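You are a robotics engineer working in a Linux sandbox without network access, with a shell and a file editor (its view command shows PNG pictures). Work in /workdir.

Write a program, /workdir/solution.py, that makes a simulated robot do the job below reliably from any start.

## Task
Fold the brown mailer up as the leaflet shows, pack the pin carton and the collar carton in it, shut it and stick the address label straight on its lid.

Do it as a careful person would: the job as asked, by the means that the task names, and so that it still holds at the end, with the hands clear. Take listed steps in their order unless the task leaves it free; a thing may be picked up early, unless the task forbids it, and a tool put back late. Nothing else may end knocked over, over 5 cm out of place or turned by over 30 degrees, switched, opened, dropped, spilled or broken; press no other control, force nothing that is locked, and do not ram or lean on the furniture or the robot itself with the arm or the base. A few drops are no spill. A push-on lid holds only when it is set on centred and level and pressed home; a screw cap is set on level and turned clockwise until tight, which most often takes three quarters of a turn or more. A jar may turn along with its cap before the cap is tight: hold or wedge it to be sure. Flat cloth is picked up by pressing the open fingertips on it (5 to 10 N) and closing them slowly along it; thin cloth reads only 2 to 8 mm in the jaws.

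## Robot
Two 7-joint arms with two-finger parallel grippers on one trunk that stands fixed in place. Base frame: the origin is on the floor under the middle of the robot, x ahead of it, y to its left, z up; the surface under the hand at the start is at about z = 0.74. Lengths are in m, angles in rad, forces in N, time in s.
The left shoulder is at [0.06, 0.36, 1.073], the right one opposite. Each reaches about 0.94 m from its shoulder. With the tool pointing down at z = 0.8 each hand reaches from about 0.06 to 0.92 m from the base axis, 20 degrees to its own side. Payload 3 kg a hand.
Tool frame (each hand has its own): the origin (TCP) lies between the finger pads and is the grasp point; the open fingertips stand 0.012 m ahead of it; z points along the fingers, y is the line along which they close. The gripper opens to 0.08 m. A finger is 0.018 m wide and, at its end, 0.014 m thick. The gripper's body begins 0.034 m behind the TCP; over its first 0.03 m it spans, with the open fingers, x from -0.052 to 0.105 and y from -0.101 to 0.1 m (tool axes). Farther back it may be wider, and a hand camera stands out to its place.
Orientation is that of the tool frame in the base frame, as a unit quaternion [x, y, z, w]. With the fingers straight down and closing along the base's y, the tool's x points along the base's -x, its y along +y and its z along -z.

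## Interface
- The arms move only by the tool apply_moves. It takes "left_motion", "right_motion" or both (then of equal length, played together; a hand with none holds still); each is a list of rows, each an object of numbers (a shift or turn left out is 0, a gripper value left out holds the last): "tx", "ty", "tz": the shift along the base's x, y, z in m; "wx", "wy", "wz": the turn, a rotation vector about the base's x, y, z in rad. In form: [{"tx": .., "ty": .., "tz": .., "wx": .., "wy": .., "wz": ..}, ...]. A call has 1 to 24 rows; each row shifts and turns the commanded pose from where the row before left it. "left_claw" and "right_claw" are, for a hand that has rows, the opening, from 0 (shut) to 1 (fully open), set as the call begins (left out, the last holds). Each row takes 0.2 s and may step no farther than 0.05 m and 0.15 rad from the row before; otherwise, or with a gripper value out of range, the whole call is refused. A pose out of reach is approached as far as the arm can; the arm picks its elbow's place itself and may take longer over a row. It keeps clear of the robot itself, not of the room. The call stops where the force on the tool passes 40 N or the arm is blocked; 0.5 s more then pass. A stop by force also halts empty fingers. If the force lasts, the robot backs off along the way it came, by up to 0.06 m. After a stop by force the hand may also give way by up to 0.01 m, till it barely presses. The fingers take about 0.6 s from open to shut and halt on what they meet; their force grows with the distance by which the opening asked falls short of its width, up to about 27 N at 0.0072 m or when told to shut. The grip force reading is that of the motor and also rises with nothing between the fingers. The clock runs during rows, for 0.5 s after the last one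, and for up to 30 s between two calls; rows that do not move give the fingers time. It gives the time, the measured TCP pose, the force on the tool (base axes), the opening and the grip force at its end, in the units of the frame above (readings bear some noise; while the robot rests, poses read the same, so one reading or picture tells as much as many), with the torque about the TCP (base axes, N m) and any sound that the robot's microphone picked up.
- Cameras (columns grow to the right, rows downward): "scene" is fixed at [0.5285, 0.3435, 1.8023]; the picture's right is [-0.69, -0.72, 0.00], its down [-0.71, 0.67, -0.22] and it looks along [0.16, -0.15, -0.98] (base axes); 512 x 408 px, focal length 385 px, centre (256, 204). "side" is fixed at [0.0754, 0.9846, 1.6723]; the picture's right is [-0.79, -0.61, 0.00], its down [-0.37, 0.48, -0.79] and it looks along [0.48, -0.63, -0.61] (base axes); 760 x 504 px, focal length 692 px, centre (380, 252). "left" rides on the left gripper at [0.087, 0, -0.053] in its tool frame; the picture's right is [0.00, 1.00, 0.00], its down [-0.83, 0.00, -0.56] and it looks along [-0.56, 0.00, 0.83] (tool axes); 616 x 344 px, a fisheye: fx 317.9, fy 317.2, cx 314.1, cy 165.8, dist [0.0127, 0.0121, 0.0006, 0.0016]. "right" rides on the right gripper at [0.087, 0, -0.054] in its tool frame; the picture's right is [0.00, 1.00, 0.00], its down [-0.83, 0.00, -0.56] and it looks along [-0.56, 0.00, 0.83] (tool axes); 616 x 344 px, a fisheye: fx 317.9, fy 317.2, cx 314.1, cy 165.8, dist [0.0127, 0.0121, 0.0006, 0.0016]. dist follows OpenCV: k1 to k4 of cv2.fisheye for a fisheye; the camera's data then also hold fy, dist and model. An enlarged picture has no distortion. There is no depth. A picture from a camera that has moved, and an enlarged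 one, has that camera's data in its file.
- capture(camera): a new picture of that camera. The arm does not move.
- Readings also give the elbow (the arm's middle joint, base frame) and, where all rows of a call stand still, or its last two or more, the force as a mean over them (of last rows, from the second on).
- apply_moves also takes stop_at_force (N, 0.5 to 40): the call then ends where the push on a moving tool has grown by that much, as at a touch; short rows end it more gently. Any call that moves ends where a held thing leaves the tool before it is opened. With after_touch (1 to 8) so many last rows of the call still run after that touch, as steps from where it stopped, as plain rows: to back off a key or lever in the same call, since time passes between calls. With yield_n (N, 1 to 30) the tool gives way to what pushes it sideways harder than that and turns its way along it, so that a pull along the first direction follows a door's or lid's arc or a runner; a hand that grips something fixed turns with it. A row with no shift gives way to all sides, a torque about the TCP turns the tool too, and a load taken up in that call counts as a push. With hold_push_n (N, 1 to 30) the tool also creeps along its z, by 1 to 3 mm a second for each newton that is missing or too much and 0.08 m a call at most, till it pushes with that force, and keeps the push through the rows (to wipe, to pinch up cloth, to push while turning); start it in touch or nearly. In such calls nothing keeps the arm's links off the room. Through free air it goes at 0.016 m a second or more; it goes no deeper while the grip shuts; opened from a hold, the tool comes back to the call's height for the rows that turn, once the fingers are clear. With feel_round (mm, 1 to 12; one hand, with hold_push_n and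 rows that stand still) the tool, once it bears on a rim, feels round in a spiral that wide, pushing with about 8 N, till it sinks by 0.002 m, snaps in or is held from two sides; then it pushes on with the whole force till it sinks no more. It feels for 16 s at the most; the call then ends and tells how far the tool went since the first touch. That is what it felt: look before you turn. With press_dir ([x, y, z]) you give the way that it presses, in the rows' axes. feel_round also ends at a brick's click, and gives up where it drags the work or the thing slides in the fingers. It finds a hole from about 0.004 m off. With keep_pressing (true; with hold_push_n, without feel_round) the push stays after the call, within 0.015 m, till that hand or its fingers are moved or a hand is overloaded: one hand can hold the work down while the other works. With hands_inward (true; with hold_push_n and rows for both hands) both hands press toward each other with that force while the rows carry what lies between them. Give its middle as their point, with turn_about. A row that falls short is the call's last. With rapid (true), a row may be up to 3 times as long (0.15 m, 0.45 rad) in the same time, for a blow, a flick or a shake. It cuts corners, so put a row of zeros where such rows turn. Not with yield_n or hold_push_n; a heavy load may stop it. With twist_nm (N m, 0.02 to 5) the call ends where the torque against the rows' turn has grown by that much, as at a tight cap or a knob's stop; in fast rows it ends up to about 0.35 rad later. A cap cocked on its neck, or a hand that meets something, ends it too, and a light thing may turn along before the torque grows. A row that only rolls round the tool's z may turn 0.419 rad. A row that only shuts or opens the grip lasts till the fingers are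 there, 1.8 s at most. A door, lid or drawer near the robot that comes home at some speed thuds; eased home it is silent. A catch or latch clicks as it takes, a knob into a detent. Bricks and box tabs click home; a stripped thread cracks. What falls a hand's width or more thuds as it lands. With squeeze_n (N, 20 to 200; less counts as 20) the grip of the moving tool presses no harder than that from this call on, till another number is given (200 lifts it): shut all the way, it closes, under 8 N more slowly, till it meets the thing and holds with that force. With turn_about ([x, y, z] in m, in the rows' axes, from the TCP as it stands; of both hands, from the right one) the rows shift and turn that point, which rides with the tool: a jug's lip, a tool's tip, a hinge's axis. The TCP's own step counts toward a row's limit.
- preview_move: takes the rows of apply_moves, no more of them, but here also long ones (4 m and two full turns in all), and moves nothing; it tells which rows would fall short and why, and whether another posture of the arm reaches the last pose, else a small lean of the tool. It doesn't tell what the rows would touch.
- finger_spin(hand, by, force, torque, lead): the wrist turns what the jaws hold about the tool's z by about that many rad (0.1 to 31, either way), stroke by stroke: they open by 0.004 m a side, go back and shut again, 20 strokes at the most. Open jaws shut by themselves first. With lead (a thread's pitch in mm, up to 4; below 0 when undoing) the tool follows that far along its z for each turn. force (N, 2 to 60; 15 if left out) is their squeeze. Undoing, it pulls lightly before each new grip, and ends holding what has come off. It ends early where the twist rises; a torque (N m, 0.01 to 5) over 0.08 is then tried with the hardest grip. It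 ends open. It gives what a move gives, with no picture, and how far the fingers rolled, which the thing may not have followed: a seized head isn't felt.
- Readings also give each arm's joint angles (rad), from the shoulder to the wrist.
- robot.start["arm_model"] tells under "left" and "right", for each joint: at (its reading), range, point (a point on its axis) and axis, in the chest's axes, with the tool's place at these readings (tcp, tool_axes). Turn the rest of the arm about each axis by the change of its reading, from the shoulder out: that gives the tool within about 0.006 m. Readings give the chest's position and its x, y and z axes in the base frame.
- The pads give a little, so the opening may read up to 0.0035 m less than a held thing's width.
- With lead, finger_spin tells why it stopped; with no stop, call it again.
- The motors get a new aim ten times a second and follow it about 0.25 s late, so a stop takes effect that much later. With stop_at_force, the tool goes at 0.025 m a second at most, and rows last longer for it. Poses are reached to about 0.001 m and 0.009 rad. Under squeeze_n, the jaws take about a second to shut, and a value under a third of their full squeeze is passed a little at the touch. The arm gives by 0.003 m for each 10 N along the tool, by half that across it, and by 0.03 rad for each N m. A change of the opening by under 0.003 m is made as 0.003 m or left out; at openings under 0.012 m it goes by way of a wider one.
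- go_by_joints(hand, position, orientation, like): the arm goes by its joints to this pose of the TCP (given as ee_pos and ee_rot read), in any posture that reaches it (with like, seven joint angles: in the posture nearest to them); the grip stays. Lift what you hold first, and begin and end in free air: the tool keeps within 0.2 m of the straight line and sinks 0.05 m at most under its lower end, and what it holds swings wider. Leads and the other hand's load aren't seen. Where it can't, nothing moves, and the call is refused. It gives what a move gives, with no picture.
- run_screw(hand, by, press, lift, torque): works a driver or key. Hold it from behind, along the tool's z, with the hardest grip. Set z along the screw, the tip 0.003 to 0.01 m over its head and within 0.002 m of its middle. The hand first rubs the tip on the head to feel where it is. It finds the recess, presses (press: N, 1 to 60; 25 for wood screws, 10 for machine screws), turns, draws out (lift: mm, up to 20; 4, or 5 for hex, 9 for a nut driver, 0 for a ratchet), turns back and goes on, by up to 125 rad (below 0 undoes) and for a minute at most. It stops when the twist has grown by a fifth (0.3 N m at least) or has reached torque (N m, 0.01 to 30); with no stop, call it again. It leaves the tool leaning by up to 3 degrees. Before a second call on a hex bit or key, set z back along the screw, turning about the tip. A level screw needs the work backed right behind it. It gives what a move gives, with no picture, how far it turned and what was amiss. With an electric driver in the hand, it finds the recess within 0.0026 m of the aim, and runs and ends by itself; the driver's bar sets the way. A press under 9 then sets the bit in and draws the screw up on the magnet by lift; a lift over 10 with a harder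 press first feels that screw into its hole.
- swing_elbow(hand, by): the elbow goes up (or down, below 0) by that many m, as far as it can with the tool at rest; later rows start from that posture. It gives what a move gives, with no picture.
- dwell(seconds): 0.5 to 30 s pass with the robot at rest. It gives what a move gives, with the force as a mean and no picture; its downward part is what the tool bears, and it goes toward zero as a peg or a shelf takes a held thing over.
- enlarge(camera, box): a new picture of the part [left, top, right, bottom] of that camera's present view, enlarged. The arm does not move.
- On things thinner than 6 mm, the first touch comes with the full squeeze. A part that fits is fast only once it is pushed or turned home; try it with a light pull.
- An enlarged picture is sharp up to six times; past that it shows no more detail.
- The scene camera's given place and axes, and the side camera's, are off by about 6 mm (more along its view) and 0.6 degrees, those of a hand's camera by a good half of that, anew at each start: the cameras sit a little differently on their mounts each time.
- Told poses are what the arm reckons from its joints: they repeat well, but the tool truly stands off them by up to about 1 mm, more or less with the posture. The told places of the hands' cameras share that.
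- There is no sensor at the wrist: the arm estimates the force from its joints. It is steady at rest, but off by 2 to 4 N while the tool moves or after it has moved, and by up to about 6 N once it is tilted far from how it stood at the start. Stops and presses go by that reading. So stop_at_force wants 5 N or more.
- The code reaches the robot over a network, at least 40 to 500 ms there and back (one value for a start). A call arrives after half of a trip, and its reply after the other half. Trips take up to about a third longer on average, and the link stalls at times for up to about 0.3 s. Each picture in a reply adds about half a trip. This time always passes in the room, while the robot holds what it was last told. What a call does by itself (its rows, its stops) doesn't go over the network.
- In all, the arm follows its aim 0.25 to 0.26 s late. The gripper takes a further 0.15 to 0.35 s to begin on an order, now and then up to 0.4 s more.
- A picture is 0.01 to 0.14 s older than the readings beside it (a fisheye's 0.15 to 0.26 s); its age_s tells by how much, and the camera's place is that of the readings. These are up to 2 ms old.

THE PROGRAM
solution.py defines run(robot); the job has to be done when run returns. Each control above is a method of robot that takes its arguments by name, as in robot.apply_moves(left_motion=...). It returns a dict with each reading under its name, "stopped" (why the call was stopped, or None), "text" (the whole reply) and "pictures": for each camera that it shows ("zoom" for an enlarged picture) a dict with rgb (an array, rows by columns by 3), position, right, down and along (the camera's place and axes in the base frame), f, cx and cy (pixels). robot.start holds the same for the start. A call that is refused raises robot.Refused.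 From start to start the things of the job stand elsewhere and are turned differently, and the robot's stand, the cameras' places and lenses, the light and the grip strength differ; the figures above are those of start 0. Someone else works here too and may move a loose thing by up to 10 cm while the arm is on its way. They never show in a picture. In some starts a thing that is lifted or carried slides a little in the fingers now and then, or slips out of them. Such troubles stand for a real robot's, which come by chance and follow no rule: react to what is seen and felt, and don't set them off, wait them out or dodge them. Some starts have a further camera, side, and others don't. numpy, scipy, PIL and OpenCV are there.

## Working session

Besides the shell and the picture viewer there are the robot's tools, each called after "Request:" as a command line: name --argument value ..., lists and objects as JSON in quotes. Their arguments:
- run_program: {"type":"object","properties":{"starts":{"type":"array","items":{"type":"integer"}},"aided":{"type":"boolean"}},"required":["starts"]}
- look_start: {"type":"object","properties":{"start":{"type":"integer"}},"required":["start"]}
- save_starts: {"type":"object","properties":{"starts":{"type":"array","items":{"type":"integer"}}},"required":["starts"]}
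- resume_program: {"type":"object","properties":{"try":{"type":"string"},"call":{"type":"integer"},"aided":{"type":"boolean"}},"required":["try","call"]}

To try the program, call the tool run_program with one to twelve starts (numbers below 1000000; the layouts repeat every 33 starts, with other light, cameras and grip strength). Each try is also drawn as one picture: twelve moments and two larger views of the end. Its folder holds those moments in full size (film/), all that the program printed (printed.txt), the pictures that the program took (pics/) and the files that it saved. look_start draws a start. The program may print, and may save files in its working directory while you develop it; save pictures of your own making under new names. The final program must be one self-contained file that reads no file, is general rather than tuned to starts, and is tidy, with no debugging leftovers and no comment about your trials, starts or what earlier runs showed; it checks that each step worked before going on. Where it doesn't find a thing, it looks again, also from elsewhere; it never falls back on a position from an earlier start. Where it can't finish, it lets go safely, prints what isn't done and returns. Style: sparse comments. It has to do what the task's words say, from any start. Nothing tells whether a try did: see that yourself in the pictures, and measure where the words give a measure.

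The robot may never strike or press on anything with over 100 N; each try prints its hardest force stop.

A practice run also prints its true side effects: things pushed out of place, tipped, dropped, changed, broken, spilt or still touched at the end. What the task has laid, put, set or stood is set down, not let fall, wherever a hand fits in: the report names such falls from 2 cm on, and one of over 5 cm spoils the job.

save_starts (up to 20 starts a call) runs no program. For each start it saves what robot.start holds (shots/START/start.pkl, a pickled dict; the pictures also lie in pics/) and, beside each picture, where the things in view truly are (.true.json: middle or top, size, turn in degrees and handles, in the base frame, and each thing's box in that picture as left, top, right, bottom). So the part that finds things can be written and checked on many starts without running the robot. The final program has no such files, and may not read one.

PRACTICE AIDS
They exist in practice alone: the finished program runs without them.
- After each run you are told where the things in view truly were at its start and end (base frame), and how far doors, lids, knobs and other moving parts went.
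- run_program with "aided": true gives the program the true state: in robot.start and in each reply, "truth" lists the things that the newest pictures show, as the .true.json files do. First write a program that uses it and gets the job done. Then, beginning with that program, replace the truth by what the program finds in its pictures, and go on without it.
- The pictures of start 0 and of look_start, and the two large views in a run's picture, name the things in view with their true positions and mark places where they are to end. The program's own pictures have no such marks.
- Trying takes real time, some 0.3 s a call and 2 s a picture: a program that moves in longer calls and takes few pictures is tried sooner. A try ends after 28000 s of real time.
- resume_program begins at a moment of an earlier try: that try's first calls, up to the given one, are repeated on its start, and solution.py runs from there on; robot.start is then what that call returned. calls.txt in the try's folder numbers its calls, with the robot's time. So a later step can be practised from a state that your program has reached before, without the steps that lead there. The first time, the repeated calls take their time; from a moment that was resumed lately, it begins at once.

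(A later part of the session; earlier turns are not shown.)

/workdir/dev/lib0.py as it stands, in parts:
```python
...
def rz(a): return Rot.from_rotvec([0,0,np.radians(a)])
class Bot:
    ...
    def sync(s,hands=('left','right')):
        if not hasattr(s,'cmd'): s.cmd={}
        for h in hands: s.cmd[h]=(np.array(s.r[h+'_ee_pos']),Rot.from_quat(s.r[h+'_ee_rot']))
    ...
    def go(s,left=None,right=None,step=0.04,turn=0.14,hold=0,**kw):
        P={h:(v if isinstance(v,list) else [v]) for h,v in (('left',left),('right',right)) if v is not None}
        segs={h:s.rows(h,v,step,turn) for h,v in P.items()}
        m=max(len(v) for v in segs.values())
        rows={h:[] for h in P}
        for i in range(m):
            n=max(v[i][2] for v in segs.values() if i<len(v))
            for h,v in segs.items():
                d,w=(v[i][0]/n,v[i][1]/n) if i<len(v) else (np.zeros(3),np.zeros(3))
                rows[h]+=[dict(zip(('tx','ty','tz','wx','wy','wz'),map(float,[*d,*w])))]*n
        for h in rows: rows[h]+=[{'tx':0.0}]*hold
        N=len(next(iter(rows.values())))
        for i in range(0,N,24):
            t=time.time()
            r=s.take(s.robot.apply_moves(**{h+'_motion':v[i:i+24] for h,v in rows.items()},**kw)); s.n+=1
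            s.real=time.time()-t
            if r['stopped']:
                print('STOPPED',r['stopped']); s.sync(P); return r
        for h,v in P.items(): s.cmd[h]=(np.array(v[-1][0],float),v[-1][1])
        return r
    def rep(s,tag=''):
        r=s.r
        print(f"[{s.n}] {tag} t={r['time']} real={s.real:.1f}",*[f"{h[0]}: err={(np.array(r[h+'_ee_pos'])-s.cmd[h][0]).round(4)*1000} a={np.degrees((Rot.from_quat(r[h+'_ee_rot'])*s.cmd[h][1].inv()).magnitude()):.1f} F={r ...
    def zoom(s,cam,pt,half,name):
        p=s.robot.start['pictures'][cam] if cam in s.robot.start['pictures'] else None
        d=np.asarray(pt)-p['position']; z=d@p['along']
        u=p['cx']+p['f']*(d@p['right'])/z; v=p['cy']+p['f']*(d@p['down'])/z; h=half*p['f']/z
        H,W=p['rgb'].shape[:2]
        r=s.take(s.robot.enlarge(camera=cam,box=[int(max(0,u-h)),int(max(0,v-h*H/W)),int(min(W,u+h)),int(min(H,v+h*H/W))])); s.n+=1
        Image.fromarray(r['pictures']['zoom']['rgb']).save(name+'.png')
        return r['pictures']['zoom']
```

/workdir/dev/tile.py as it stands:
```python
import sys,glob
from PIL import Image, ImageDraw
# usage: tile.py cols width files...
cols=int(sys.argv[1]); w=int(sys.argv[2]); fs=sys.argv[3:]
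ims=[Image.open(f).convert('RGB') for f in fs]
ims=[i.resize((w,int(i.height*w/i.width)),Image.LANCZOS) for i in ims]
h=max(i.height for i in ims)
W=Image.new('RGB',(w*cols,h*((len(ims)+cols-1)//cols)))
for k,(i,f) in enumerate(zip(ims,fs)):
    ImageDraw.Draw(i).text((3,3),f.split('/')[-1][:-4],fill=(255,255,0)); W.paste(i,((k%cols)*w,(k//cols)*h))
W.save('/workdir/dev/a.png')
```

View /workdir/dev/a.png

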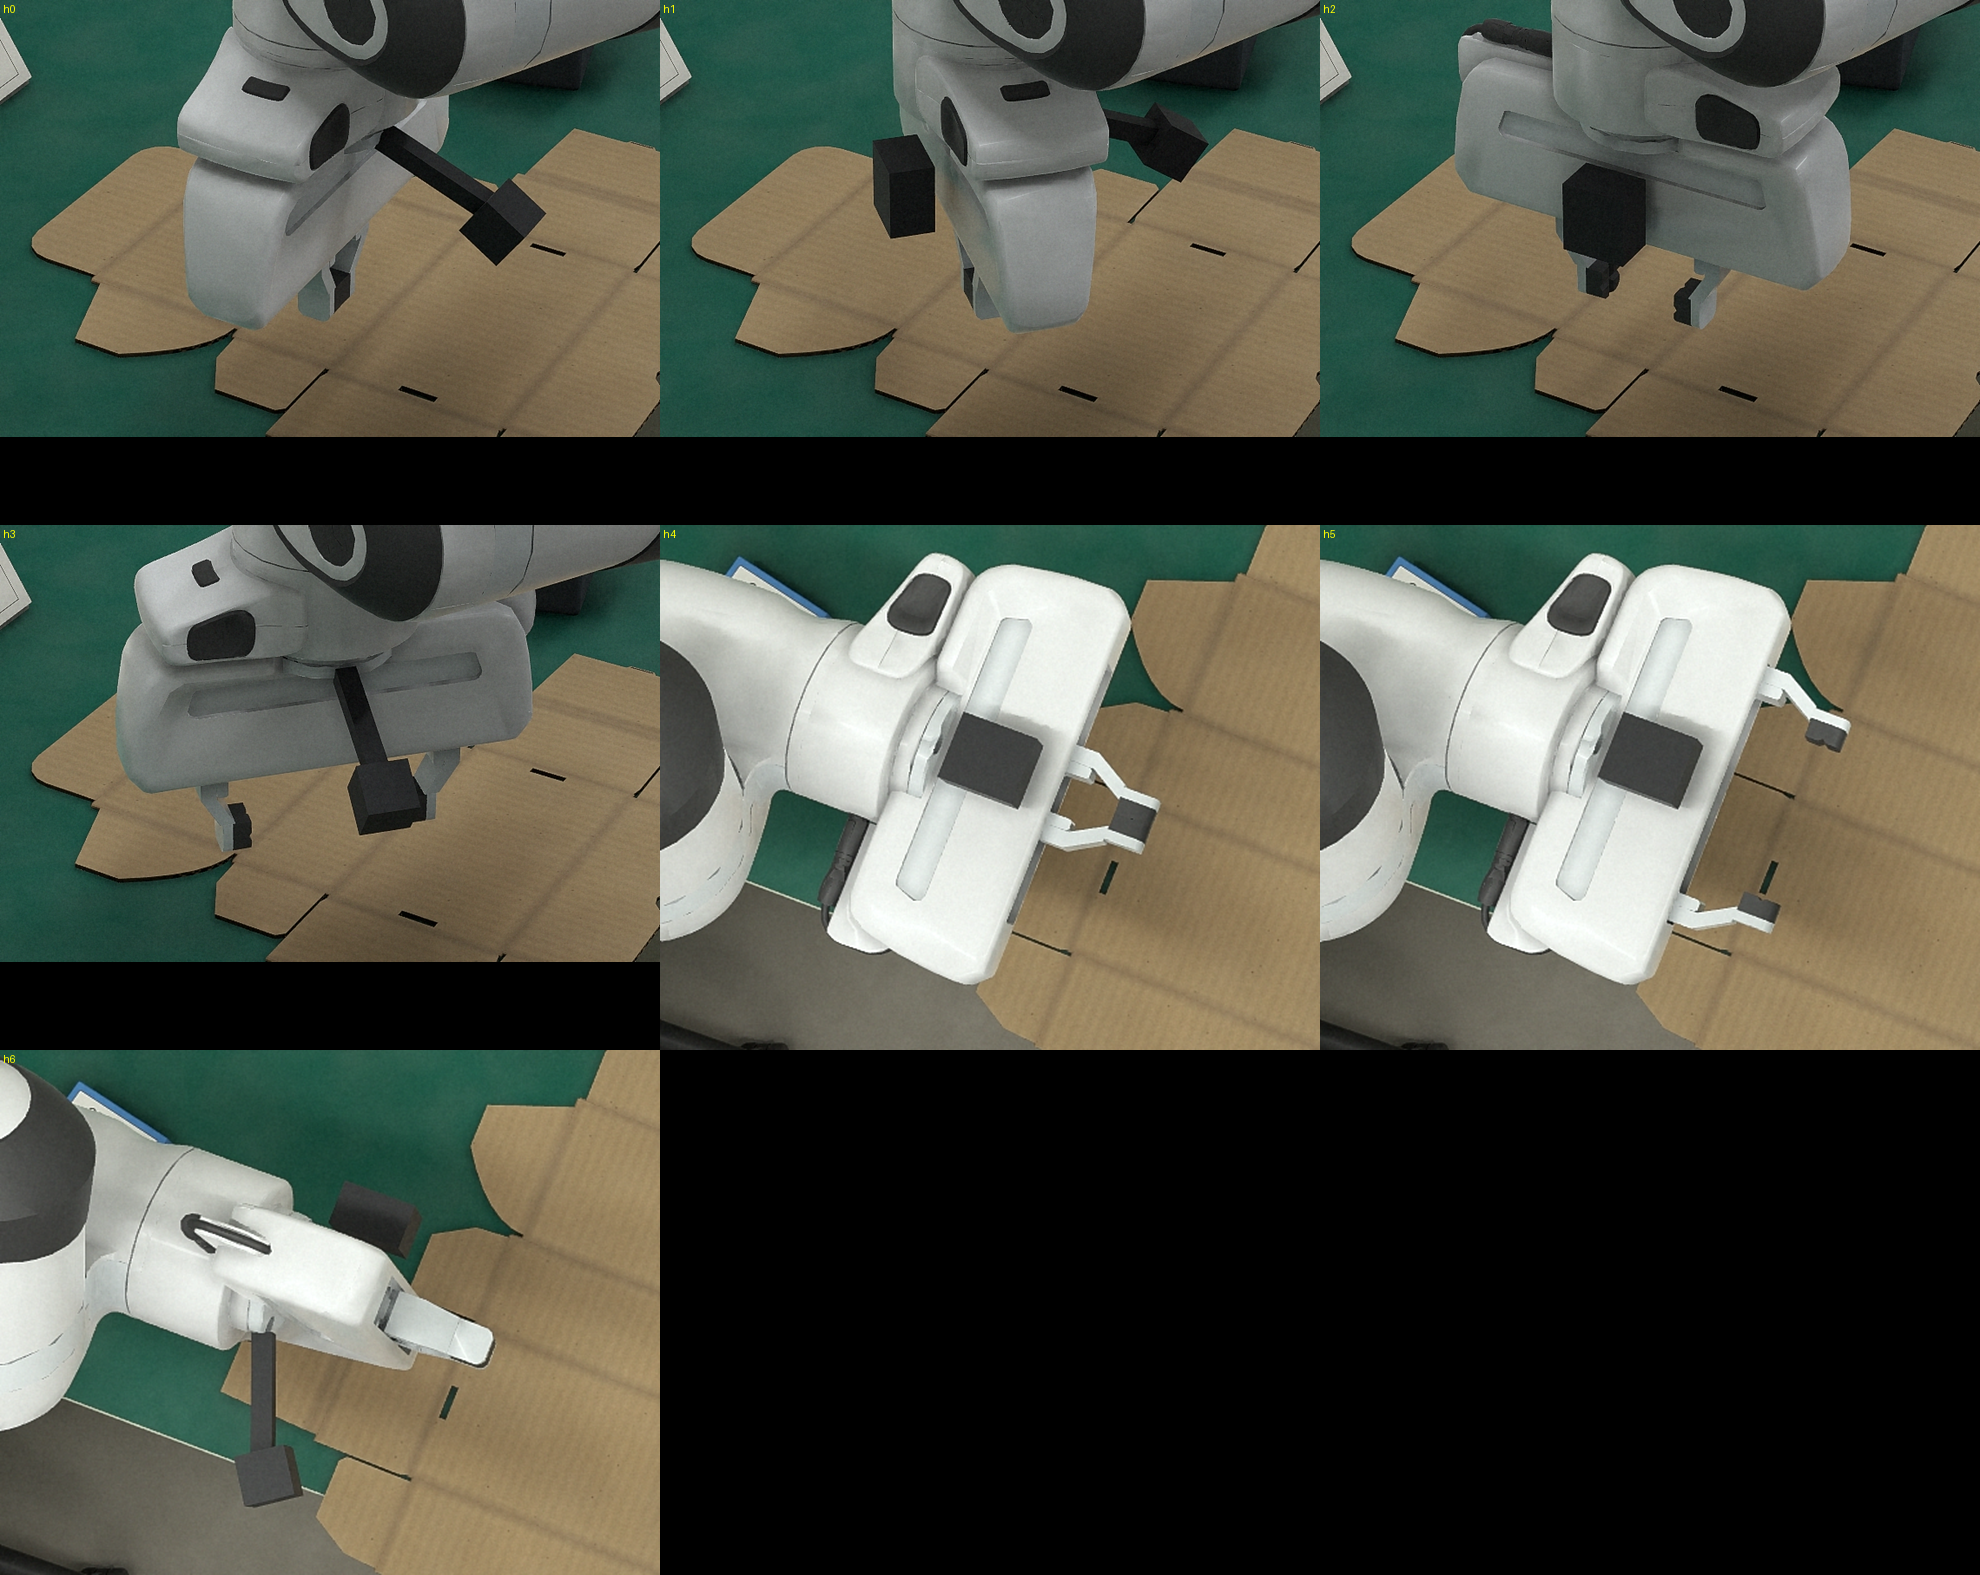

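```bash
cd /workdir && cat >> dev/lib0.py <<'E'
class MF:
    """mailer frame, mm"""
    def __init__(s,c,yaw): s.c=np.array([c[0],c[1],0.74]); s.R=rz(yaw); s.yaw=yaw
    def pt(s,p): return s.c+s.R.apply(np.asarray(p,float)/1000)
    def inv(s,p): return s.R.inv().apply(np.asarray(p)-s.c)*1000
    def pose(s,p,Q,off=(0,0,12)):
        Q=s.R*Q; return s.pt(p)-Q.apply(np.asarray(off,float)/1000),Q
def rx(a): return Rot.from_rotvec([np.radians(a),0,0])
def ry(a): return Rot.from_rotvec([0,np.radians(a),0])
def down(camdir):
    """fingers down, camera toward this angle (deg) in the mailer frame"""
    return rz(camdir)*Rot.from_matrix(np.diag([1.,-1,-1]))
def mframe(B):
    t=B.truth['brown mailer']; return MF(t['centre'],t['yaw'])
def angles(B,*names):
    cur={t['name'].replace('brown mailer ',''):t for t in B.r.get('truth',[])}
    m=B.truth['brown mailer']
    print('    M',m['centre'],m['yaw'],m['tilt'],{n:t['now'] for n,t in cur.items() if 'now' in t and (abs(t['now'])>0.5 or n in names)})
E
cat > dev/e2.py <<'E'
def run(robot):
    B=Bot(robot); M=mframe(B)
    QL=ry(-30)*down(180); QR=down(-90)
    QL=ry(-30)*down(180)
    B.go(left=M.pose([-50,10,60],QL),right=M.pose([45,-130,60],QR),left_claw=0,right_claw=0); B.rep('above')
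    B.go(left=M.pose([-50,10,14],QL),right=M.pose([45,-130,8],QR),hold=2); B.rep('near')
    B.go(left=M.pose([-50,10,0],QL),stop_at_force=6,step=0.001); B.rep('touch L'); print(M.inv(B.r['left_ee_pos']))
    B.go(left=B.cmd['left'],hold=4,hold_push_n=12,keep_pressing=True,press_dir=[0,0,-1]); B.rep('press'); print(M.inv(B.r['left_ee_pos']),B.r['text'][-400:])
    B.go(right=M.pose([45,-130,-5],QR),stop_at_force=6,step=0.001); B.rep('touch R'); print(M.inv(B.r['right_ee_pos']))
    for z in (1,0,-1,-2,-3,0.5):
        B.go(right=M.pose([45,-130,z],QR),hold=3); B.rep(f'z {z}'); print(M.inv(B.r['right_ee_pos']))
    for y in (-125,-123,-122,-121,-120):
        B.go(right=M.pose([45,y,0.5],QR),hold=3); B.rep(f'y {y}'); print(M.inv(B.r['right_ee_pos'])); angles(B)
    r=60
    for a in (5,10,15,20,30):
        B.go(right=M.pose([45,-51.4-r*np.cos(np.radians(a))-9,0.5+r*np.sin(np.radians(a))],QR),hold=2,step=0.003); B.rep(f'a {a}'); angles(B)
    B.zoom('side',M.pt([0,-50,30]),0.16,'s0'); angles(B)
E
cat dev/lib0.py dev/e2.py > solution.py
```

```text
(no output)
```

Request:
run_program --starts '[18]' --aided true

```text
start 18: the program ran to its end; ended at 34 s after 22 calls; force stops 0; side effects: pk box is still touched; picture: runs/006_start18/film.png
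truly, at the start (base frame, m): brown mailer middle [0.581, -0.004, 0.741], turned -91.0 degrees; pin carton middle [0.771, 0.396, 0.75], turned -111.0 degrees; brown mailer inside top [0.585, -0.004, 0.743], turned -91.0 degrees; collar carton middle [0.664, 0.344, 0.749], turned -103.0 degrees; address label middle [0.662, -0.328, 0.815], turned -76.0 degrees; brown mailer right inner wall middle [0.578, -0.193, 0.741], turned to -0.0 degrees (shut 90.0, open 0.0); brown mailer right wall top middle [0.579, -0.159, 0.741], turned to -0.0 degrees (shut 90.0, open 0.0); brown mailer right outer wall middle [0.579, -0.124, 0.741], turned to -0.0 degrees (shut 90.0, open 0.0); brown mailer right front ear middle [0.498, -0.11, 0.741], turned to -0.0 degrees (shut 90.0, open 0.0); brown mailer left inner wall middle [0.584, 0.185, 0.741], turned to -0.0 degrees (shut 90.0, open 0.0); brown mailer right back ear middle [0.661, -0.113, 0.741], turned to 0.0 degrees (shut 90.0, open 0.0); brown mailer left front ear middle [0.501, 0.105, 0.741], turned to -0.0 degrees (shut 90.0, open 0.0); brown mailer left wall top middle [0.584, 0.151, 0.741], turned to -0.0 degrees (shut 90.0, open 0.0); label feeder middle [0.705, -0.317, 0.777], turned -76.0 degrees; brown mailer left outer wall middle [0.583, 0.116, 0.741], turned to -0.0 degrees (shut 90.0, open 0.0); brown mailer front wall middle [0.499, -0.003, 0.741], turned to -0.0 degrees (shut 90.0, open 0.0)
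truly, at the end (base frame, m): brown mailer middle [0.583, -0.004, 0.741], turned -90.0 degrees; pin carton middle [0.771, 0.396, 0.75], turned -111.0 degrees; brown mailer inside top [0.587, -0.004, 0.743], turned -90.0 degrees; collar carton middle [0.664, 0.344, 0.749], turned -103.0 degrees; address label middle [0.662, -0.328, 0.815], turned -76.0 degrees; brown mailer left outer wall middle [0.583, 0.116, 0.742], turned to 0.0 degrees (shut 90.0, open 0.0); brown mailer front wall middle [0.5, -0.004, 0.742], turned to 0.2 degrees (shut 90.0, open 0.0); brown mailer right front ear middle [0.5, -0.111, 0.742], turned to 0.0 degrees (shut 90.0, open 0.0); brown mailer left back ear middle [0.665, 0.103, 0.742], turned to 0.0 degrees (shut 90.0, open 0.0); brown mailer back wall middle [0.666, -0.005, 0.741], turned to 0.0 degrees (shut 90.0, open 0.0); brown mailer left wall top middle [0.584, 0.151, 0.742], turned to -0.0 degrees (shut 90.0, open 0.0); brown mailer left front ear middle [0.502, 0.104, 0.742], turned to 0.0 degrees (shut 90.0, open 0.0); brown mailer left inner wall middle [0.584, 0.185, 0.742], turned to -0.0 degrees (shut 90.0, open 0.0); brown mailer right outer wall middle [0.582, -0.124, 0.741], turned to -0.0 degrees (shut 90.0, open 0.0); brown mailer left lid wing middle [0.748, 0.095, 0.742], turned to 0.0 degrees (shut 90.0, open 0.0); brown mailer right wall top middle [0.581, -0.159, 0.742], turned to -0.0 degrees (shut 90.0, open 0.0)
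truly, parts that move: brown mailer right inner wall turns from 90 (shut) to 0 (open) degrees: -0 at the start, -0 to -0 on the way, -0 at the end; brown mailer right wall top turns from 90 (shut) to 0 (open) degrees: -0 at the start, -0 to -0 on the way, -0 at the end; brown mailer right outer wall turns from 90 (shut) to 0 (open) degrees: -0 at the start, -0 to -0 on the way, -0 at the end; brown mailer right front ear turns from 90 (shut) to 0 (open) degrees: -0 at the start, -0 to -0 on the way, 0 at the end; brown mailer left inner wall turns from 90 (shut) to 0 (open) degrees: -0 at the start, -0 to -0 on the way, -0 at the end; brown mailer right back ear turns from 90 (shut) to 0 (open) degrees: 0 at the start, 0 to 0 on the way, 0 at the end; brown mailer left front ear turns from 90 (shut) to 0 (open) degrees: -0 at the start, -0 to -0 on the way, 0 at the end; brown mailer left wall top turns from 90 (shut) to 0 (open) degrees: -0 at the start, -0 to -0 on the way, -0 at the end
rr=[ 0.1 -0.1 -0.3] a=0.2 F=[-4.3, -0.2, 11.9] w=0.0 r: err=[-0.7  0.5  0.7] a=0.3 F=[-0.2, 0.9, -1.3] w=0.0
[  44.4886 -130.7435   10.7   ]
[10] z -3 t=18.5 real=1.7 l: err=[ 0.1 -0.1 -0.3] a=0.2 F=[-4.2, -0.3, 11.8] w=0.0 r: err=[-0.6  0.   0.6] a=0.3 F=[-0.1, 1.5, -1.0] w=0.0
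[  44.9867 -130.6348    9.6   ]
[11] z 0.5 t=19.9 real=1.8 l: err=[ 0.1 -0.1 -0.3] a=0.2 F=[-4.2, -0.3, 12.1] w=0.0 r: err=[-0.2  0.2  0.4] a=0.3 F=[-0.5, 1.0, -1.7] w=0.0
[  44.7798 -130.2383   12.9   ]
[12] y -125 t=21.2 real=1.6 l: err=[ 0.1 -0.1 -0.3] a=0.2 F=[-4.2, -0.3, 11.9] w=0.0 r: err=[-0.5 -0.6  0.5] a=0.3 F=[-1.6, 1.9, -1.2] w=0.0
[  45.5976 -125.5233   13.    ]
    M [0.581, -0.004, 0.741] -91.0 0 {}
[13] y -123 t=22.6 real=1.3 l: err=[ 0.1 -0.1 -0.3] a=0.2 F=[-4.1, -0.3, 11.8] w=0.0 r: err=[-0.9  0.1  0.9] a=0.3 F=[-1.6, 0.7, -1.2] w=0.0
[  44.8698 -123.9358   13.4   ]
    M [0.581, -0.004, 0.741] -91.0 0 {}
[14] y -122 t=24.0 real=1.4 l: err=[ 0.2 -0.1 -0.3] a=0.2 F=[-4.1, -0.3, 12.0] w=0.0 r: err=[-0.6 -0.3  0.9] a=0.3 F=[-2.0, 0.9, -1.1] w=0.0
[  45.347  -122.6273   13.4   ]
    M [0.581, -0.004, 0.741] -91.0 0 {}
[15] y -121 t=25.3 real=2.0 l: err=[ 0.2 -0.1 -0.3] a=0.2 F=[-3.9, -0.4, 11.8] w=0.0 r: err=[-2.  -0.2  0.1] a=0.3 F=[-4.4, 0.4, -0.1] w=0.0
[  45.254  -123.0289   12.6   ]
    M [0.581, -0.004, 0.741] -91.0 0 {}
[16] y -120 t=26.7 real=1.8 l: err=[ 0.5 -0.1 -0.3] a=0.2 F=[-3.1, -0.7, 11.5] w=0.0 r: err=[-2.2 -0.4  0.2] a=0.4 F=[-6.3, 0.2, 0.2] w=0.0
[  45.4401 -122.2256   12.7   ]
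    M [0.582, -0.004, 0.741] -91.0 0 {}
[17] a 5 t=28.1 real=2.3 l: err=[ 0.8  0.  -0.4] a=0.1 F=[-2.5, -0.7, 11.4] w=0.0 r: err=[-1.  -0.2 -0. ] a=0.4 F=[-3.8, -0.1, -3.3] w=0.0
    M [0.582, -0.004, 0.741] -90.0 0 {'front wall': 3.9}
[18] a 10 t=29.4 real=1.7 l: err=[ 0.8 -0.1 -0.4] a=0.1 F=[-2.5, -0.8, 11.5] w=0.0 r: err=[-0.  -0.2  0.6] a=0.3 F=[-0.7, 0.8, -2.1] w=0.0
    M [0.583, -0.004, 0.741] -90.0 0 {}
[19] a 15 t=30.8 real=1.6 l: err=[ 0.8 -0.1 -0.4] a=0.1 F=[-2.2, -1.0, 11.3] w=0.0 r: err=[-0.2  0.5  0.6] a=0.3 F=[-1.9, 0.1, -2.2] w=0.0
    M [0.583, -0.004, 0.741] -90.0 0 {}
[20] a 20 t=32.2 real=1.7 l: err=[ 0.8 -0.1 -0.4] a=0.1 F=[-2.0, -1.2, 11.0] w=0.0 r: err=[-0.1  0.1  0.6] a=0.3 F=[-1.8, 1.0, -0.7] w=0.0
    M [0.583, -0.004, 0.741] -90.0 0 {}
[21] a 30 t=34.0 real=2.0 l: err=[ 0.8 -0.1 -0.4] a=0.1 F=[-2.3, -1.0, 11.4] w=0.0 r: err=[-0.7 -0.3  1.3] a=0.3 F=[-1.9, 0.7, -1.4] w=0.0
    M [0.583, -0.004, 0.741] -90.0 0 {}
    M [0.583, -0.004, 0.741] -90.0 0 {}
```

```bash
cd /workdir; head -32 runs/006*/printed.txt | cut -c1-260; python3 dev/tile.py 1 760 runs/006*/s0.png
```

```text
[1] above t=3.0 real=2.2 l: err=[-0.2 -1.1  0.2] a=0.2 F=[-0.9, -1.1, 0.1] w=0.0 r: err=[-0.5 -0.1  0.7] a=0.3 F=[-0.4, -0.9, 0.4] w=0.0
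[2] near t=4.4 real=0.9 l: err=[ 0.2 -0.1  0.1] a=0.2 F=[-0.6, -2.0, -0.3] w=0.0 r: err=[-0.  -0.1  0.4] a=0.3 F=[-1.3, -0.2, -0.4] w=0.0
STOPPED stopped in row 10 (left hand): the force on the tool changed by as much as was asked; the commanded pose now lies on the row's line, as far along as the tool got
[3] touch L t=6.9 real=2.3 l: err=[0. 0. 0.] a=0.0 F=[-0.9, -1.2, 0.9] w=0.0 r: err=[-0.1 -0.2  0.5] a=0.3 F=[-1.4, -0.3, -0.4] w=0.0
[-55.7783   9.728   18.1   ]
[4] press t=8.4 real=1.9 l: err=[ 0.  -0.1 -0.3] a=0.2 F=[-4.6, -0.1, 12.1] w=0.0 r: err=[-0.3 -0.2  0.6] a=0.3 F=[-1.4, -0.3, -0.4] w=0.0
[-55.6783   9.7298  17.8   ] an force: [-1.39, -0.25, -0.38]
right_ft_torque: [0.12, -0.14, 0.1]
right_grip_width: 0.0
right_grasp_force: 31.3
right_joint angles: [0.51, 0.503, 0.133, 2.347, -0.225, 0.305, 0.862]
right_elbow: [0.2499, -0.2409, 1.3099]
left joints allow a turn about the tool's z of: [2.967, -4.189]
chest position: [-0.0003, -0.0001, 1.0731]
chest axes: [[1.0, 0.0, 0.0003], [0.0, 1.0, 0.0], [-0.0003, 0.0, 1.0]]
[5] touch R t=11.6 real=3.4 l: err=[ 0.  -0.1 -0.3] a=0.2 F=[-4.2, -0.3, 11.9] w=0.0 r: err=[-0.5  0.   0.5] a=0.3 F=[-0.4, 0.8, -0.9] w=0.0
[  44.985  -130.5348    7.5   ]
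[6] z 1 t=13.0 real=1.5 l: err=[ 0.  -0.1 -0.3] a=0.2 F=[-4.4, -0.2, 11.9] w=0.0 r: err=[0.1 0.1 0.8] a=0.3 F=[-0.1, 0.0, -2.1] w=0.0
[  44.8745 -129.9366   13.8   ]
[7] z 0 t=14.4 real=1.4 l: err=[ 0.1 -0.1 -0.3] a=0.2 F=[-4.4, -0.1, 12.0] w=0.0 r: err=[-0.3  0.1  1. ] a=0.3 F=[-0.1, 0.1, -1.6] w=0.0
[  44.8815 -130.3366   13.    ]
[8] z -1 t=15.7 real=1.5 l: err=[ 0.1 -0.1 -0.3] a=0.2 F=[-4.3, -0.1, 12.0] w=0.0 r: err=[-0.5  0.   0.7] a=0.3 F=[-0.2, 0.4, -1.2] w=0.0
[  44.985  -130.5348   11.7   ]
[9] z -2 t=17.1 real=1.7 l: err=[ 0.1 -0.1 -0.3] a=0.2 F=[-4.3, -0.2, 11.9] w=0.0 r: err=[-0.7  0.5  0.7] a=0.3 F=[-0.2, 0.9, -1.3] w=0.0
[  44.4886 -130.7435   10.7   ]
[10] z -3 t=18.5 real=1.7 l: err=[ 0.1 -0.1 -0.3] a=0.2 F=[-4.2, -0.3, 11.8] w=0.0 r: err=[-0.6  0.   0.6] a=0.3 F=[-0.1, 1.5, -1.0] w=0.0
[  44.9867 -130.6348    9.6   ]
[11] z 0.5 t=19.9 real=1.8 l: err=[ 0.1 -0.1 -0.3] a=0.2 F=[-4.2, -0.3, 12.1] w=0.0 r: err=[-0.2  0.2  0.4] a=0.3 F=[-0.5, 1.0, -1.7] w=0.0
[  44.7798 -130.2383   12.9   ]
[12] y -125 t=21.2 real=1.6 l: err=[ 0.1 -0.1 -0.3] a=0.2 F=[-4.2, -0.3, 11.9] w=0.0 r: err=[-0.5 -0.6  0.5] a=0.3 F=[-1.6, 1.9, -1.2] w=0.0
[  45.5976 -125.5233   13.    ]
    M [0.581, -0.004, 0.741] -91.0 0 {}
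```

View /workdir/dev/a.png

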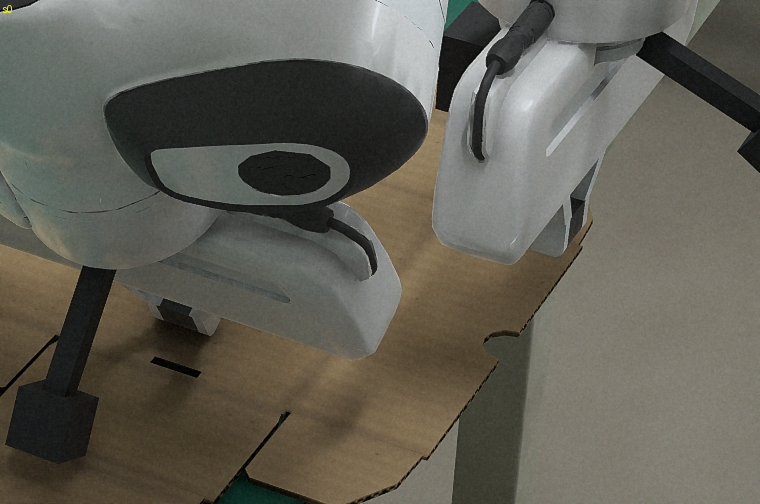

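```bash
cd /workdir && python3 - <<'E'
import re
s=open('dev/lib0.py').read()
s=s.replace("""print('STOPPED',r['stopped']); s.sync(P)""","""print('STOPPED',r['stopped'][:90]); s.sync(P)""")
a=s.index("    def rep("); b=s.index("    def zoom(")
s=s[:a]+'''    def rep(s,tag='',M=None):
        r=s.r; R=(M or s.M).R.inv()
        f=lambda v:'['+' '.join(f'{x:.1f}' for x in v)+']'
        cur={t['name'].replace('brown mailer ',''):t for t in r.get('truth',[])}
        m=s.truth['brown mailer']; c=(M or s.M).inv(m['centre'])
        ab=lambda n:''.join(w[0] for w in n.split()) if n!='lid' else 'lid'
        print(f"[{s.n}] {tag} t={r['time']:.0f}",*[f"{h[0].upper()} e{f(R.apply(np.array(r[h+'_ee_pos'])-s.cmd[h][0])*1000)} F{f(R.apply(r[h+'_contact_force']))} w{r[h+'_grip_width']*1000:.0f}" for h in ('left','right')],f"M {c[0]:.0f},{c[1]:.0f},{c[2]:.0f} {m['yaw']-(M or s.M).yaw:.0f} t{m['tilt']}",' '.join(f"{ab(n)}={t['now']:.0f}" for n,t in sorted(cur.items()) if 'now' in t and abs(t['now'])>0.7),*[l for l in r['text'].split('\\n') if 'sound' in l or 'click' in l])
'''+s[b:]
s=s.replace("""    t=B.truth['brown mailer']; return MF(t['centre'],t['yaw'])""","""    t=B.truth['brown mailer']; B.M=MF(t['centre'],t['yaw']); return B.M""")
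s+='''
def arc(r,a): return r*np.cos(np.radians(a)),r*np.sin(np.radians(a))
def done(): print(' '*1600)
'''
open('dev/lib0.py','w').write(s)
E
cat > dev/e2.py <<'E'
def run(robot):
    B=Bot(robot); M=mframe(B)
    QR=down(-90)
    QL=rx(-25)*down(90)
    B.go(left=M.pose([0,30,60],QL),right=M.pose([35,-130,60],QR),left_claw=0.9,right_claw=0); B.rep('above')
    B.go(left=M.pose([0,30,12],QL),right=M.pose([35,-126,0.5],QR),hold=2); B.rep('near')
    B.go(left=B.cmd['left'],hold=8,hold_push_n=20,keep_pressing=True,press_dir=[0,0,-1]); B.rep('press'); print(M.inv(B.r['left_ee_pos']))
    B.go(right=M.pose([35,-121,0.5],QR),hold=2); B.rep('push')
    r=60.6
    for a in (3,6,10,15,20,30,40,50):
        u,v=arc(r,a)
        B.go(right=M.pose([35,-51.4-u-9-1.5*np.sin(np.radians(a)),0.5+v*(1-a/200)],QR),hold=2,step=0.003); B.rep(f'a {a}')
    B.zoom('side',M.pt([0,-50,30]),0.16,'s0')
    B.go(right=M.pose([35,-135,35],QR),hold=2,step=0.01); B.rep(f'release')
    B.go(right=M.pose([35,-135,35],QR),hold=15,step=0.01); B.rep(f'release')
E
cat dev/lib0.py dev/e2.py > solution.py
```

```text
(no output)
```

Request:
run_program --starts '[18]' --aided true

```text
start 18: the program ran to its end; ended at 26 s after 15 calls; force stops 0; side effects: none; picture: runs/007_start18/film.png
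truly, at the start (base frame, m): brown mailer middle [0.581, -0.004, 0.741], turned -91.0 degrees; pin carton middle [0.771, 0.396, 0.75], turned -111.0 degrees; brown mailer inside top [0.585, -0.004, 0.743], turned -91.0 degrees; collar carton middle [0.664, 0.344, 0.749], turned -103.0 degrees; address label middle [0.662, -0.328, 0.815], turned -76.0 degrees; brown mailer right inner wall middle [0.578, -0.193, 0.741], turned to -0.0 degrees (shut 90.0, open 0.0); brown mailer right wall top middle [0.579, -0.159, 0.741], turned to -0.0 degrees (shut 90.0, open 0.0); brown mailer right outer wall middle [0.579, -0.124, 0.741], turned to -0.0 degrees (shut 90.0, open 0.0); brown mailer right front ear middle [0.498, -0.11, 0.741], turned to -0.0 degrees (shut 90.0, open 0.0); brown mailer left inner wall middle [0.584, 0.185, 0.741], turned to -0.0 degrees (shut 90.0, open 0.0); brown mailer right back ear middle [0.661, -0.113, 0.741], turned to 0.0 degrees (shut 90.0, open 0.0); brown mailer left front ear middle [0.501, 0.105, 0.741], turned to -0.0 degrees (shut 90.0, open 0.0); brown mailer left wall top middle [0.584, 0.151, 0.741], turned to -0.0 degrees (shut 90.0, open 0.0); label feeder middle [0.705, -0.317, 0.777], turned -76.0 degrees; brown mailer left outer wall middle [0.583, 0.116, 0.741], turned to -0.0 degrees (shut 90.0, open 0.0); brown mailer front wall middle [0.499, -0.003, 0.741], turned to -0.0 degrees (shut 90.0, open 0.0)
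truly, at the end (base frame, m): brown mailer middle [0.581, -0.004, 0.741], turned -91.0 degrees; pin carton middle [0.771, 0.396, 0.75], turned -111.0 degrees; brown mailer inside top [0.585, -0.004, 0.743], turned -91.0 degrees; collar carton middle [0.664, 0.344, 0.749], turned -103.0 degrees; address label middle [0.662, -0.328, 0.815], turned -76.0 degrees; brown mailer left outer wall middle [0.583, 0.116, 0.741], turned to -0.0 degrees (shut 90.0, open 0.0); brown mailer left front ear middle [0.501, 0.105, 0.741], turned to -0.0 degrees (shut 90.0, open 0.0); brown mailer left wall top middle [0.584, 0.151, 0.741], turned to -0.0 degrees (shut 90.0, open 0.0); brown mailer right front ear middle [0.498, -0.11, 0.741], turned to -0.0 degrees (shut 90.0, open 0.0); brown mailer left inner wall middle [0.584, 0.185, 0.741], turned to -0.0 degrees (shut 90.0, open 0.0); brown mailer left back ear middle [0.664, 0.102, 0.741], turned to 0.0 degrees (shut 90.0, open 0.0); brown mailer front wall middle [0.499, -0.003, 0.741], turned to -0.0 degrees (shut 90.0, open 0.0); brown mailer right outer wall middle [0.579, -0.124, 0.741], turned to -0.0 degrees (shut 90.0, open 0.0); brown mailer back wall middle [0.664, -0.005, 0.741], turned to -0.0 degrees (shut 90.0, open 0.0); brown mailer right wall top middle [0.579, -0.159, 0.741], turned to -0.0 degrees (shut 90.0, open 0.0); brown mailer right inner wall middle [0.578, -0.193, 0.741], turned to -0.0 degrees (shut 90.0, open 0.0)
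truly, parts that move: brown mailer right inner wall turns from 90 (shut) to 0 (open) degrees: -0 at the start, -0 to -0 on the way, -0 at the end; brown mailer right wall top turns from 90 (shut) to 0 (open) degrees: -0 at the start, -0 to -0 on the way, -0 at the end; brown mailer right outer wall turns from 90 (shut) to 0 (open) degrees: -0 at the start, -0 to -0 on the way, -0 at the end; brown mailer right front ear turns from 90 (shut) to 0 (open) degrees: -0 at the start, -0 to -0 on the way, -0 at the end; brown mailer left inner wall turns from 90 (shut) to 0 (open) degrees: -0 at the start, -0 to -0 on the way, -0 at the end; brown mailer right back ear turns from 90 (shut) to 0 (open) degrees: 0 at the start, 0 to 0 on the way, 0 at the end; brown mailer left front ear turns from 90 (shut) to 0 (open) degrees: -0 at the start, -0 to -0 on the way, -0 at the end; brown mailer left wall top turns from 90 (shut) to 0 (open) degrees: -0 at the start, -0 to -0 on the way, -0 at the end
[1] above t=4 L e[-95.7 -55.3 108.1] F[-0.6 -1.4 1.5] w72 R e[58.7 45.3 98.8] F[-0.8 0.5 -0.2] w0 M 0,0,1 0 t0 
[2] near t=5 L e[-96.6 -55.2 108.0] F[-0.1 -0.5 0.7] w72 R e[58.8 45.1 98.7] F[-0.5 -0.6 0.3] w0 M 0,0,1 0 t0 
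[3] press t=7 L e[-96.1 -55.9 85.9] F[0.1 0.5 1.8] w72 R e[58.9 45.1 98.8] F[-0.6 -0.7 0.3] w0 M 0,0,1 0 t0 
[-96.052  -20.7795 108.8   ]
[4] push t=8 L e[-96.2 -55.4 71.7] F[0.9 0.1 2.4] w72 R e[58.8 44.7 98.7] F[-1.4 -1.2 -0.1] w0 M 0,0,1 0 t0 
[5] a 3 t=9 L e[-96.2 -55.5 71.9] F[1.0 0.1 2.4] w72 R e[59.0 45.0 98.3] F[-0.9 -0.5 -1.3] w0 M 0,0,1 0 t0 
[6] a 6 t=11 L e[-96.2 -55.5 71.8] F[0.9 0.1 2.5] w72 R e[58.9 44.8 97.9] F[-1.0 0.5 -0.9] w0 M 0,0,1 0 t0 
[7] a 10 t=12 L e[-96.2 -55.5 71.9] F[1.0 0.2 2.4] w72 R e[58.9 44.3 94.0] F[-0.9 0.5 -0.9] w0 M 0,0,1 0 t0 
[8] a 15 t=13 L e[-96.2 -55.5 71.9] F[1.0 0.1 2.3] w72 R e[58.9 43.3 89.5] F[-0.9 0.5 -0.8] w0 M 0,0,1 0 t0 
[9] a 20 t=15 L e[-96.2 -55.5 71.9] F[1.0 0.1 2.3] w72 R e[58.9 41.8 85.3] F[-0.9 0.5 -0.8] w0 M 0,0,1 0 t0 
[10] a 30 t=16 L e[-96.2 -55.5 71.9] F[1.0 0.1 2.3] w72 R e[58.9 37.6 78.2] F[-0.9 0.4 -0.8] w0 M 0,0,1 0 t0 
[11] a 40 t=18 L e[-96.2 -55.5 71.9] F[0.8 0.1 2.3] w72 R e[58.9 31.7 72.8] F[-0.9 0.5 -0.8] w0 M 0,0,1 0 t0 
[12] a 50 t=20 L e[-96.2 -55.5 71.9] F[1.0 0.0 2.2] w72 R e[58.9 24.4 69.2] F[-0.9 0.4 -0.8] w0 M 0,0,1 0 t0 
[14] release t=22 L e[-96.2 -55.5 71.9] F[0.9 0.0 2.2] w72 R e[59.5 25.3 68.9] F[-1.9 -0.6 -0.3] w0 M 0,0,1 0 t0 
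[15] release t=26 L e[-96.2 -55.5 71.9] F[0.9 0.1 2.3] w72 R e[59.5 25.3 68.9] F[-1.9 -0.5 -0.4] w0 M 0,0,1 0 t0
```

```bash
cd /workdir; cat runs/007*/calls.txt | head -4; ls runs/007*/film; python3 dev/tile.py 3 500 runs/007*/film/0[123]*.png
```

```text
1 3.7 s apply_moves
2 5.4 s apply_moves
3 6.8 s apply_moves
4 8.0 s apply_moves
00_0s.png
01_0s.png
02_5s.png
03_5s.png
04_11s.png
05_11s.png
06_16s.png
07_16s.png
08_22s.png
09_22s.png
10_26s.png
11_26s.png
```

View /workdir/dev/a.png

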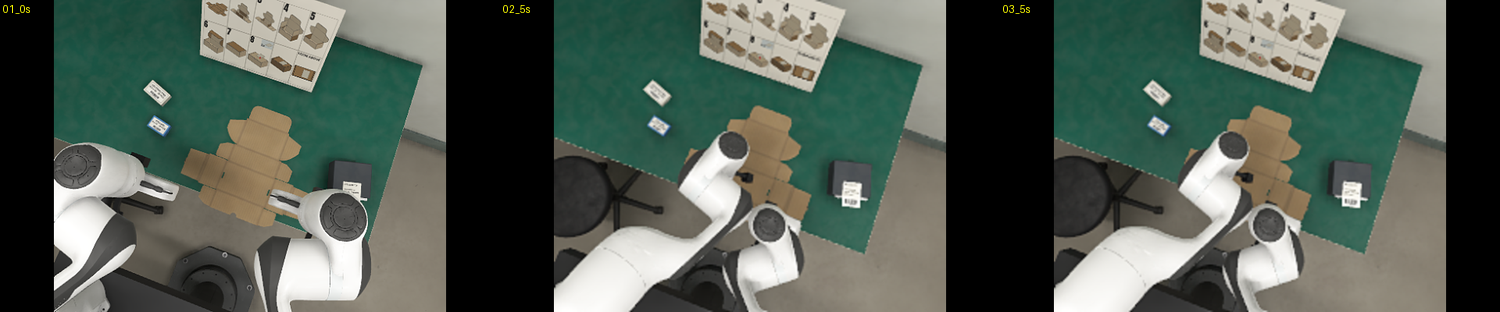

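```bash
cd /workdir && python3 - <<'E'
s=open('dev/lib0.py').read()
s=s.replace("""            s.real=time.time()-t
""","""            s.real=time.time()-t
            for l in r['text'].split('\\n'):
                if not l.startswith(('time','left_','right_','chest','left joints','right joints','stopped')) and l.strip(): print('   >',l[:300])
""")
s=s.replace(""",*[l for l in r['text'].split('\\n') if 'sound' in l or 'click' in l])""",")")
open('dev/lib0.py','w').write(s)
E
cat > dev/e2.py <<'E'
def run(robot):
    B=Bot(robot); M=mframe(B)
    QR=ry(15)*down(0)
    QL=ry(-30)*down(180)
    B.go(left=M.pose([-60,0,60],QL),right=M.pose([45,-135,60],QR),left_claw=0.8,right_claw=0); B.rep('above')
    B.go(left=M.pose([-60,0,12],QL),right=M.pose([45,-132,-1],QR),hold=2); B.rep('near')
    B.go(left=B.cmd['left'],hold=8,hold_push_n=20,keep_pressing=True,press_dir=[0,0,-1]); B.rep('press'); print(M.inv(B.r['left_ee_pos']))
    for y in (-129,-128,-127,-126):
        B.go(right=M.pose([45,y,-1],QR),hold=2); B.rep('push')
    r=60.6
    for a in (3,6,10,15,20,30,40,50):
        u,v=arc(r,a)
        B.go(right=M.pose([45,-51.4-u-14-1.5*np.sin(np.radians(a)),-1+v*(1-a/200)],QR),hold=2,step=0.003); B.rep(f'a {a}')
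    B.zoom('side',M.pt([0,-50,30]),0.16,'s0')
    B.go(right=M.pose([45,-135,35],QR),hold=2,step=0.01); B.rep(f'release')
    B.go(right=M.pose([45,-135,35],QR),hold=15,step=0.01); B.rep(f'release')
E
cat dev/lib0.py dev/e2.py > solution.py
```

```text
(no output)
```

Request:
run_program --starts '[18]' --aided true

```text
start 18: the program ran to its end; ended at 29 s after 18 calls; force stops 0; side effects: pk box is still touched; picture: runs/008_start18/film.png
truly, at the start (base frame, m): brown mailer middle [0.581, -0.004, 0.741], turned -91.0 degrees; pin carton middle [0.771, 0.396, 0.75], turned -111.0 degrees; brown mailer inside top [0.585, -0.004, 0.743], turned -91.0 degrees; collar carton middle [0.664, 0.344, 0.749], turned -103.0 degrees; address label middle [0.662, -0.328, 0.815], turned -76.0 degrees; brown mailer right inner wall middle [0.578, -0.193, 0.741], turned to -0.0 degrees (shut 90.0, open 0.0); brown mailer right wall top middle [0.579, -0.159, 0.741], turned to -0.0 degrees (shut 90.0, open 0.0); brown mailer right outer wall middle [0.579, -0.124, 0.741], turned to -0.0 degrees (shut 90.0, open 0.0); brown mailer right front ear middle [0.498, -0.11, 0.741], turned to -0.0 degrees (shut 90.0, open 0.0); brown mailer left inner wall middle [0.584, 0.185, 0.741], turned to -0.0 degrees (shut 90.0, open 0.0); brown mailer right back ear middle [0.661, -0.113, 0.741], turned to 0.0 degrees (shut 90.0, open 0.0); brown mailer left front ear middle [0.501, 0.105, 0.741], turned to -0.0 degrees (shut 90.0, open 0.0); brown mailer left wall top middle [0.584, 0.151, 0.741], turned to -0.0 degrees (shut 90.0, open 0.0); label feeder middle [0.705, -0.317, 0.777], turned -76.0 degrees; brown mailer left outer wall middle [0.583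, 0.116, 0.741], turned to -0.0 degrees (shut 90.0, open 0.0); brown mailer front wall middle [0.499, -0.003, 0.741], turned to -0.0 degrees (shut 90.0, open 0.0)
truly, at the end (base frame, m): brown mailer middle [0.583, -0.004, 0.741], turned -90.0 degrees; pin carton middle [0.771, 0.396, 0.75], turned -111.0 degrees; brown mailer inside top [0.587, -0.004, 0.743], turned -90.0 degrees; collar carton middle [0.664, 0.344, 0.749], turned -103.0 degrees; address label middle [0.662, -0.328, 0.815], turned -76.0 degrees; brown mailer left outer wall middle [0.584, 0.116, 0.741], turned to 0.0 degrees (shut 90.0, open 0.0); brown mailer front wall middle [0.501, -0.004, 0.742], turned to 1.0 degrees (shut 90.0, open 0.0); brown mailer left wall top middle [0.584, 0.151, 0.742], turned to -0.0 degrees (shut 90.0, open 0.0); brown mailer left front ear middle [0.503, 0.104, 0.742], turned to 0.0 degrees (shut 90.0, open 0.0); brown mailer left back ear middle [0.666, 0.103, 0.742], turned to 0.0 degrees (shut 90.0, open 0.0); brown mailer right front ear middle [0.501, -0.111, 0.742], turned to -0.0 degrees (shut 90.0, open 0.0); brown mailer back wall middle [0.666, -0.005, 0.742], turned to 0.0 degrees (shut 90.0, open 0.0); brown mailer left inner wall middle [0.585, 0.185, 0.742], turned to -0.0 degrees (shut 90.0, open 0.0); brown mailer right outer wall middle [0.582, -0.124, 0.742], turned to -0.0 degrees (shut 90.0, open 0.0); brown mailer left lid wing middle [0.748, 0.095, 0.742], turned to 0.0 degrees (shut 90.0, open 0.0); brown mailer lid middle [0.748, -0.005, 0.742], turned to -0.0 degrees (shut 90.0, open 0.0)
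truly, parts that move: brown mailer right inner wall turns from 90 (shut) to 0 (open) degrees: -0 at the start, -0 to -0 on the way, -0 at the end; brown mailer right wall top turns from 90 (shut) to 0 (open) degrees: -0 at the start, -0 to -0 on the way, -0 at the end; brown mailer right outer wall turns from 90 (shut) to 0 (open) degrees: -0 at the start, -0 to -0 on the way, -0 at the end; brown mailer right front ear turns from 90 (shut) to 0 (open) degrees: -0 at the start, -0 to -0 on the way, -0 at the end; brown mailer left inner wall turns from 90 (shut) to 0 (open) degrees: -0 at the start, -0 to -0 on the way, -0 at the end; brown mailer right back ear turns from 90 (shut) to 0 (open) degrees: 0 at the start, 0 to 0 on the way, 0 at the end; brown mailer left front ear turns from 90 (shut) to 0 (open) degrees: -0 at the start, -0 to -0 on the way, 0 at the end; brown mailer left wall top turns from 90 (shut) to 0 (open) degrees: -0 at the start, -0 to -0 on the way, -0 at the end
[1] above t=3 L e[0.5 -0.0 -0.1] F[1.6 -0.5 0.9] w64 R e[0.9 0.4 -0.4] F[0.3 -0.3 0.7] w0 M 0,0,1 0 t0 
[2] near t=4 L e[-0.7 0.0 -0.3] F[2.3 -0.6 -0.8] w64 R e[1.0 0.1 -0.5] F[-0.3 -1.4 -0.8] w0 M 0,0,1 0 t0 
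[3] press t=7 L e[-0.3 -0.2 -4.8] F[-0.1 -6.8 19.0] w64 R e[1.0 -0.4 -0.2] F[-0.5 -1.3 -0.8] w0 M 0,0,1 0 t0 
[-66.3074  -0.1572  17.6   ]
[4] push t=8 L e[-0.3 -0.2 -4.8] F[-0.1 -6.7 18.8] w64 R e[0.9 -0.9 -0.1] F[-1.1 -1.9 -0.8] w0 M 0,0,1 0 t0 
[5] push t=9 L e[-0.3 -0.2 -4.8] F[-0.1 -6.5 18.7] w64 R e[1.1 0.0 -0.3] F[-1.2 -1.8 -1.3] w0 M 0,0,1 0 t0 
[6] push t=10 L e[-0.3 -0.1 -4.8] F[0.0 -6.4 18.7] w64 R e[0.9 -0.3 -0.3] F[-1.3 -2.0 -1.3] w0 M 0,0,1 0 t0 
[7] push t=11 L e[-0.3 -0.1 -4.8] F[0.1 -6.3 18.7] w64 R e[0.8 -1.1 -0.3] F[0.1 -3.9 -1.5] w0 M 0,0,1 0 t0 
[8] a 3 t=13 L e[-0.3 0.0 -4.9] F[-0.5 -7.3 20.9] w64 R e[0.8 -1.1 -0.0] F[0.7 -2.7 -3.1] w0 M 0,0,1 0 t0 fw=3
[9] a 6 t=14 L e[-0.3 0.1 -4.9] F[-0.4 -7.2 20.9] w64 R e[0.8 -0.8 -0.5] F[0.6 -2.8 -4.2] w0 M -0,1,1 0 t0 fw=5
[10] a 10 t=16 L e[-0.2 0.2 -4.9] F[0.0 -6.9 20.7] w64 R e[0.7 -0.8 -1.0] F[-1.0 -3.2 -4.8] w0 M -0,1,1 0 t0 fw=8
[11] a 15 t=17 L e[-0.5 0.6 -5.0] F[0.3 -6.6 20.6] w64 R e[1.0 -1.0 -0.7] F[-0.3 -3.6 -4.5] w0 M -0,1,1 0 t0 fw=10
[12] a 20 t=18 L e[-0.4 0.7 -5.0] F[0.5 -6.3 20.5] w64 R e[1.0 -1.4 -0.8] F[-1.0 -4.5 -3.6] w0 M -0,1,1 0 t0 fw=12
[13] a 30 t=20 L e[-0.5 0.9 -4.7] F[0.9 -5.1 20.0] w64 R e[1.3 -2.7 -1.6] F[1.6 -7.5 -4.3] w0 M -0,2,1 1 t0 fw=17
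[14] a 40 t=21 L e[-0.5 1.0 -4.7] F[1.0 -5.0 20.0] w64 R e[0.6 -0.4 0.0] F[-0.8 -1.8 -2.3] w0 M -0,2,1 1 t0 fw=1
[15] a 50 t=23 L e[-0.5 1.0 -4.7] F[1.1 -5.0 20.0] w64 R e[0.3 -1.1 0.2] F[-1.1 -1.5 -2.6] w0 M -0,2,1 1 t0 fw=1
[17] release t=25 L e[-0.5 1.1 -4.7] F[1.1 -4.6 20.1] w64 R e[0.5 -0.3 0.4] F[0.0 -0.5 -1.1] w0 M -0,2,1 1 t0 fw=1
[18] release t=29 L e[-0.5 1.1 -4.7] F[1.2 -4.4 19.8] w64 R e[0.5 -0.2 0.4] F[0.0 -0.5 -1.1] w0 M -0,2,1 1 t0 fw=1
```

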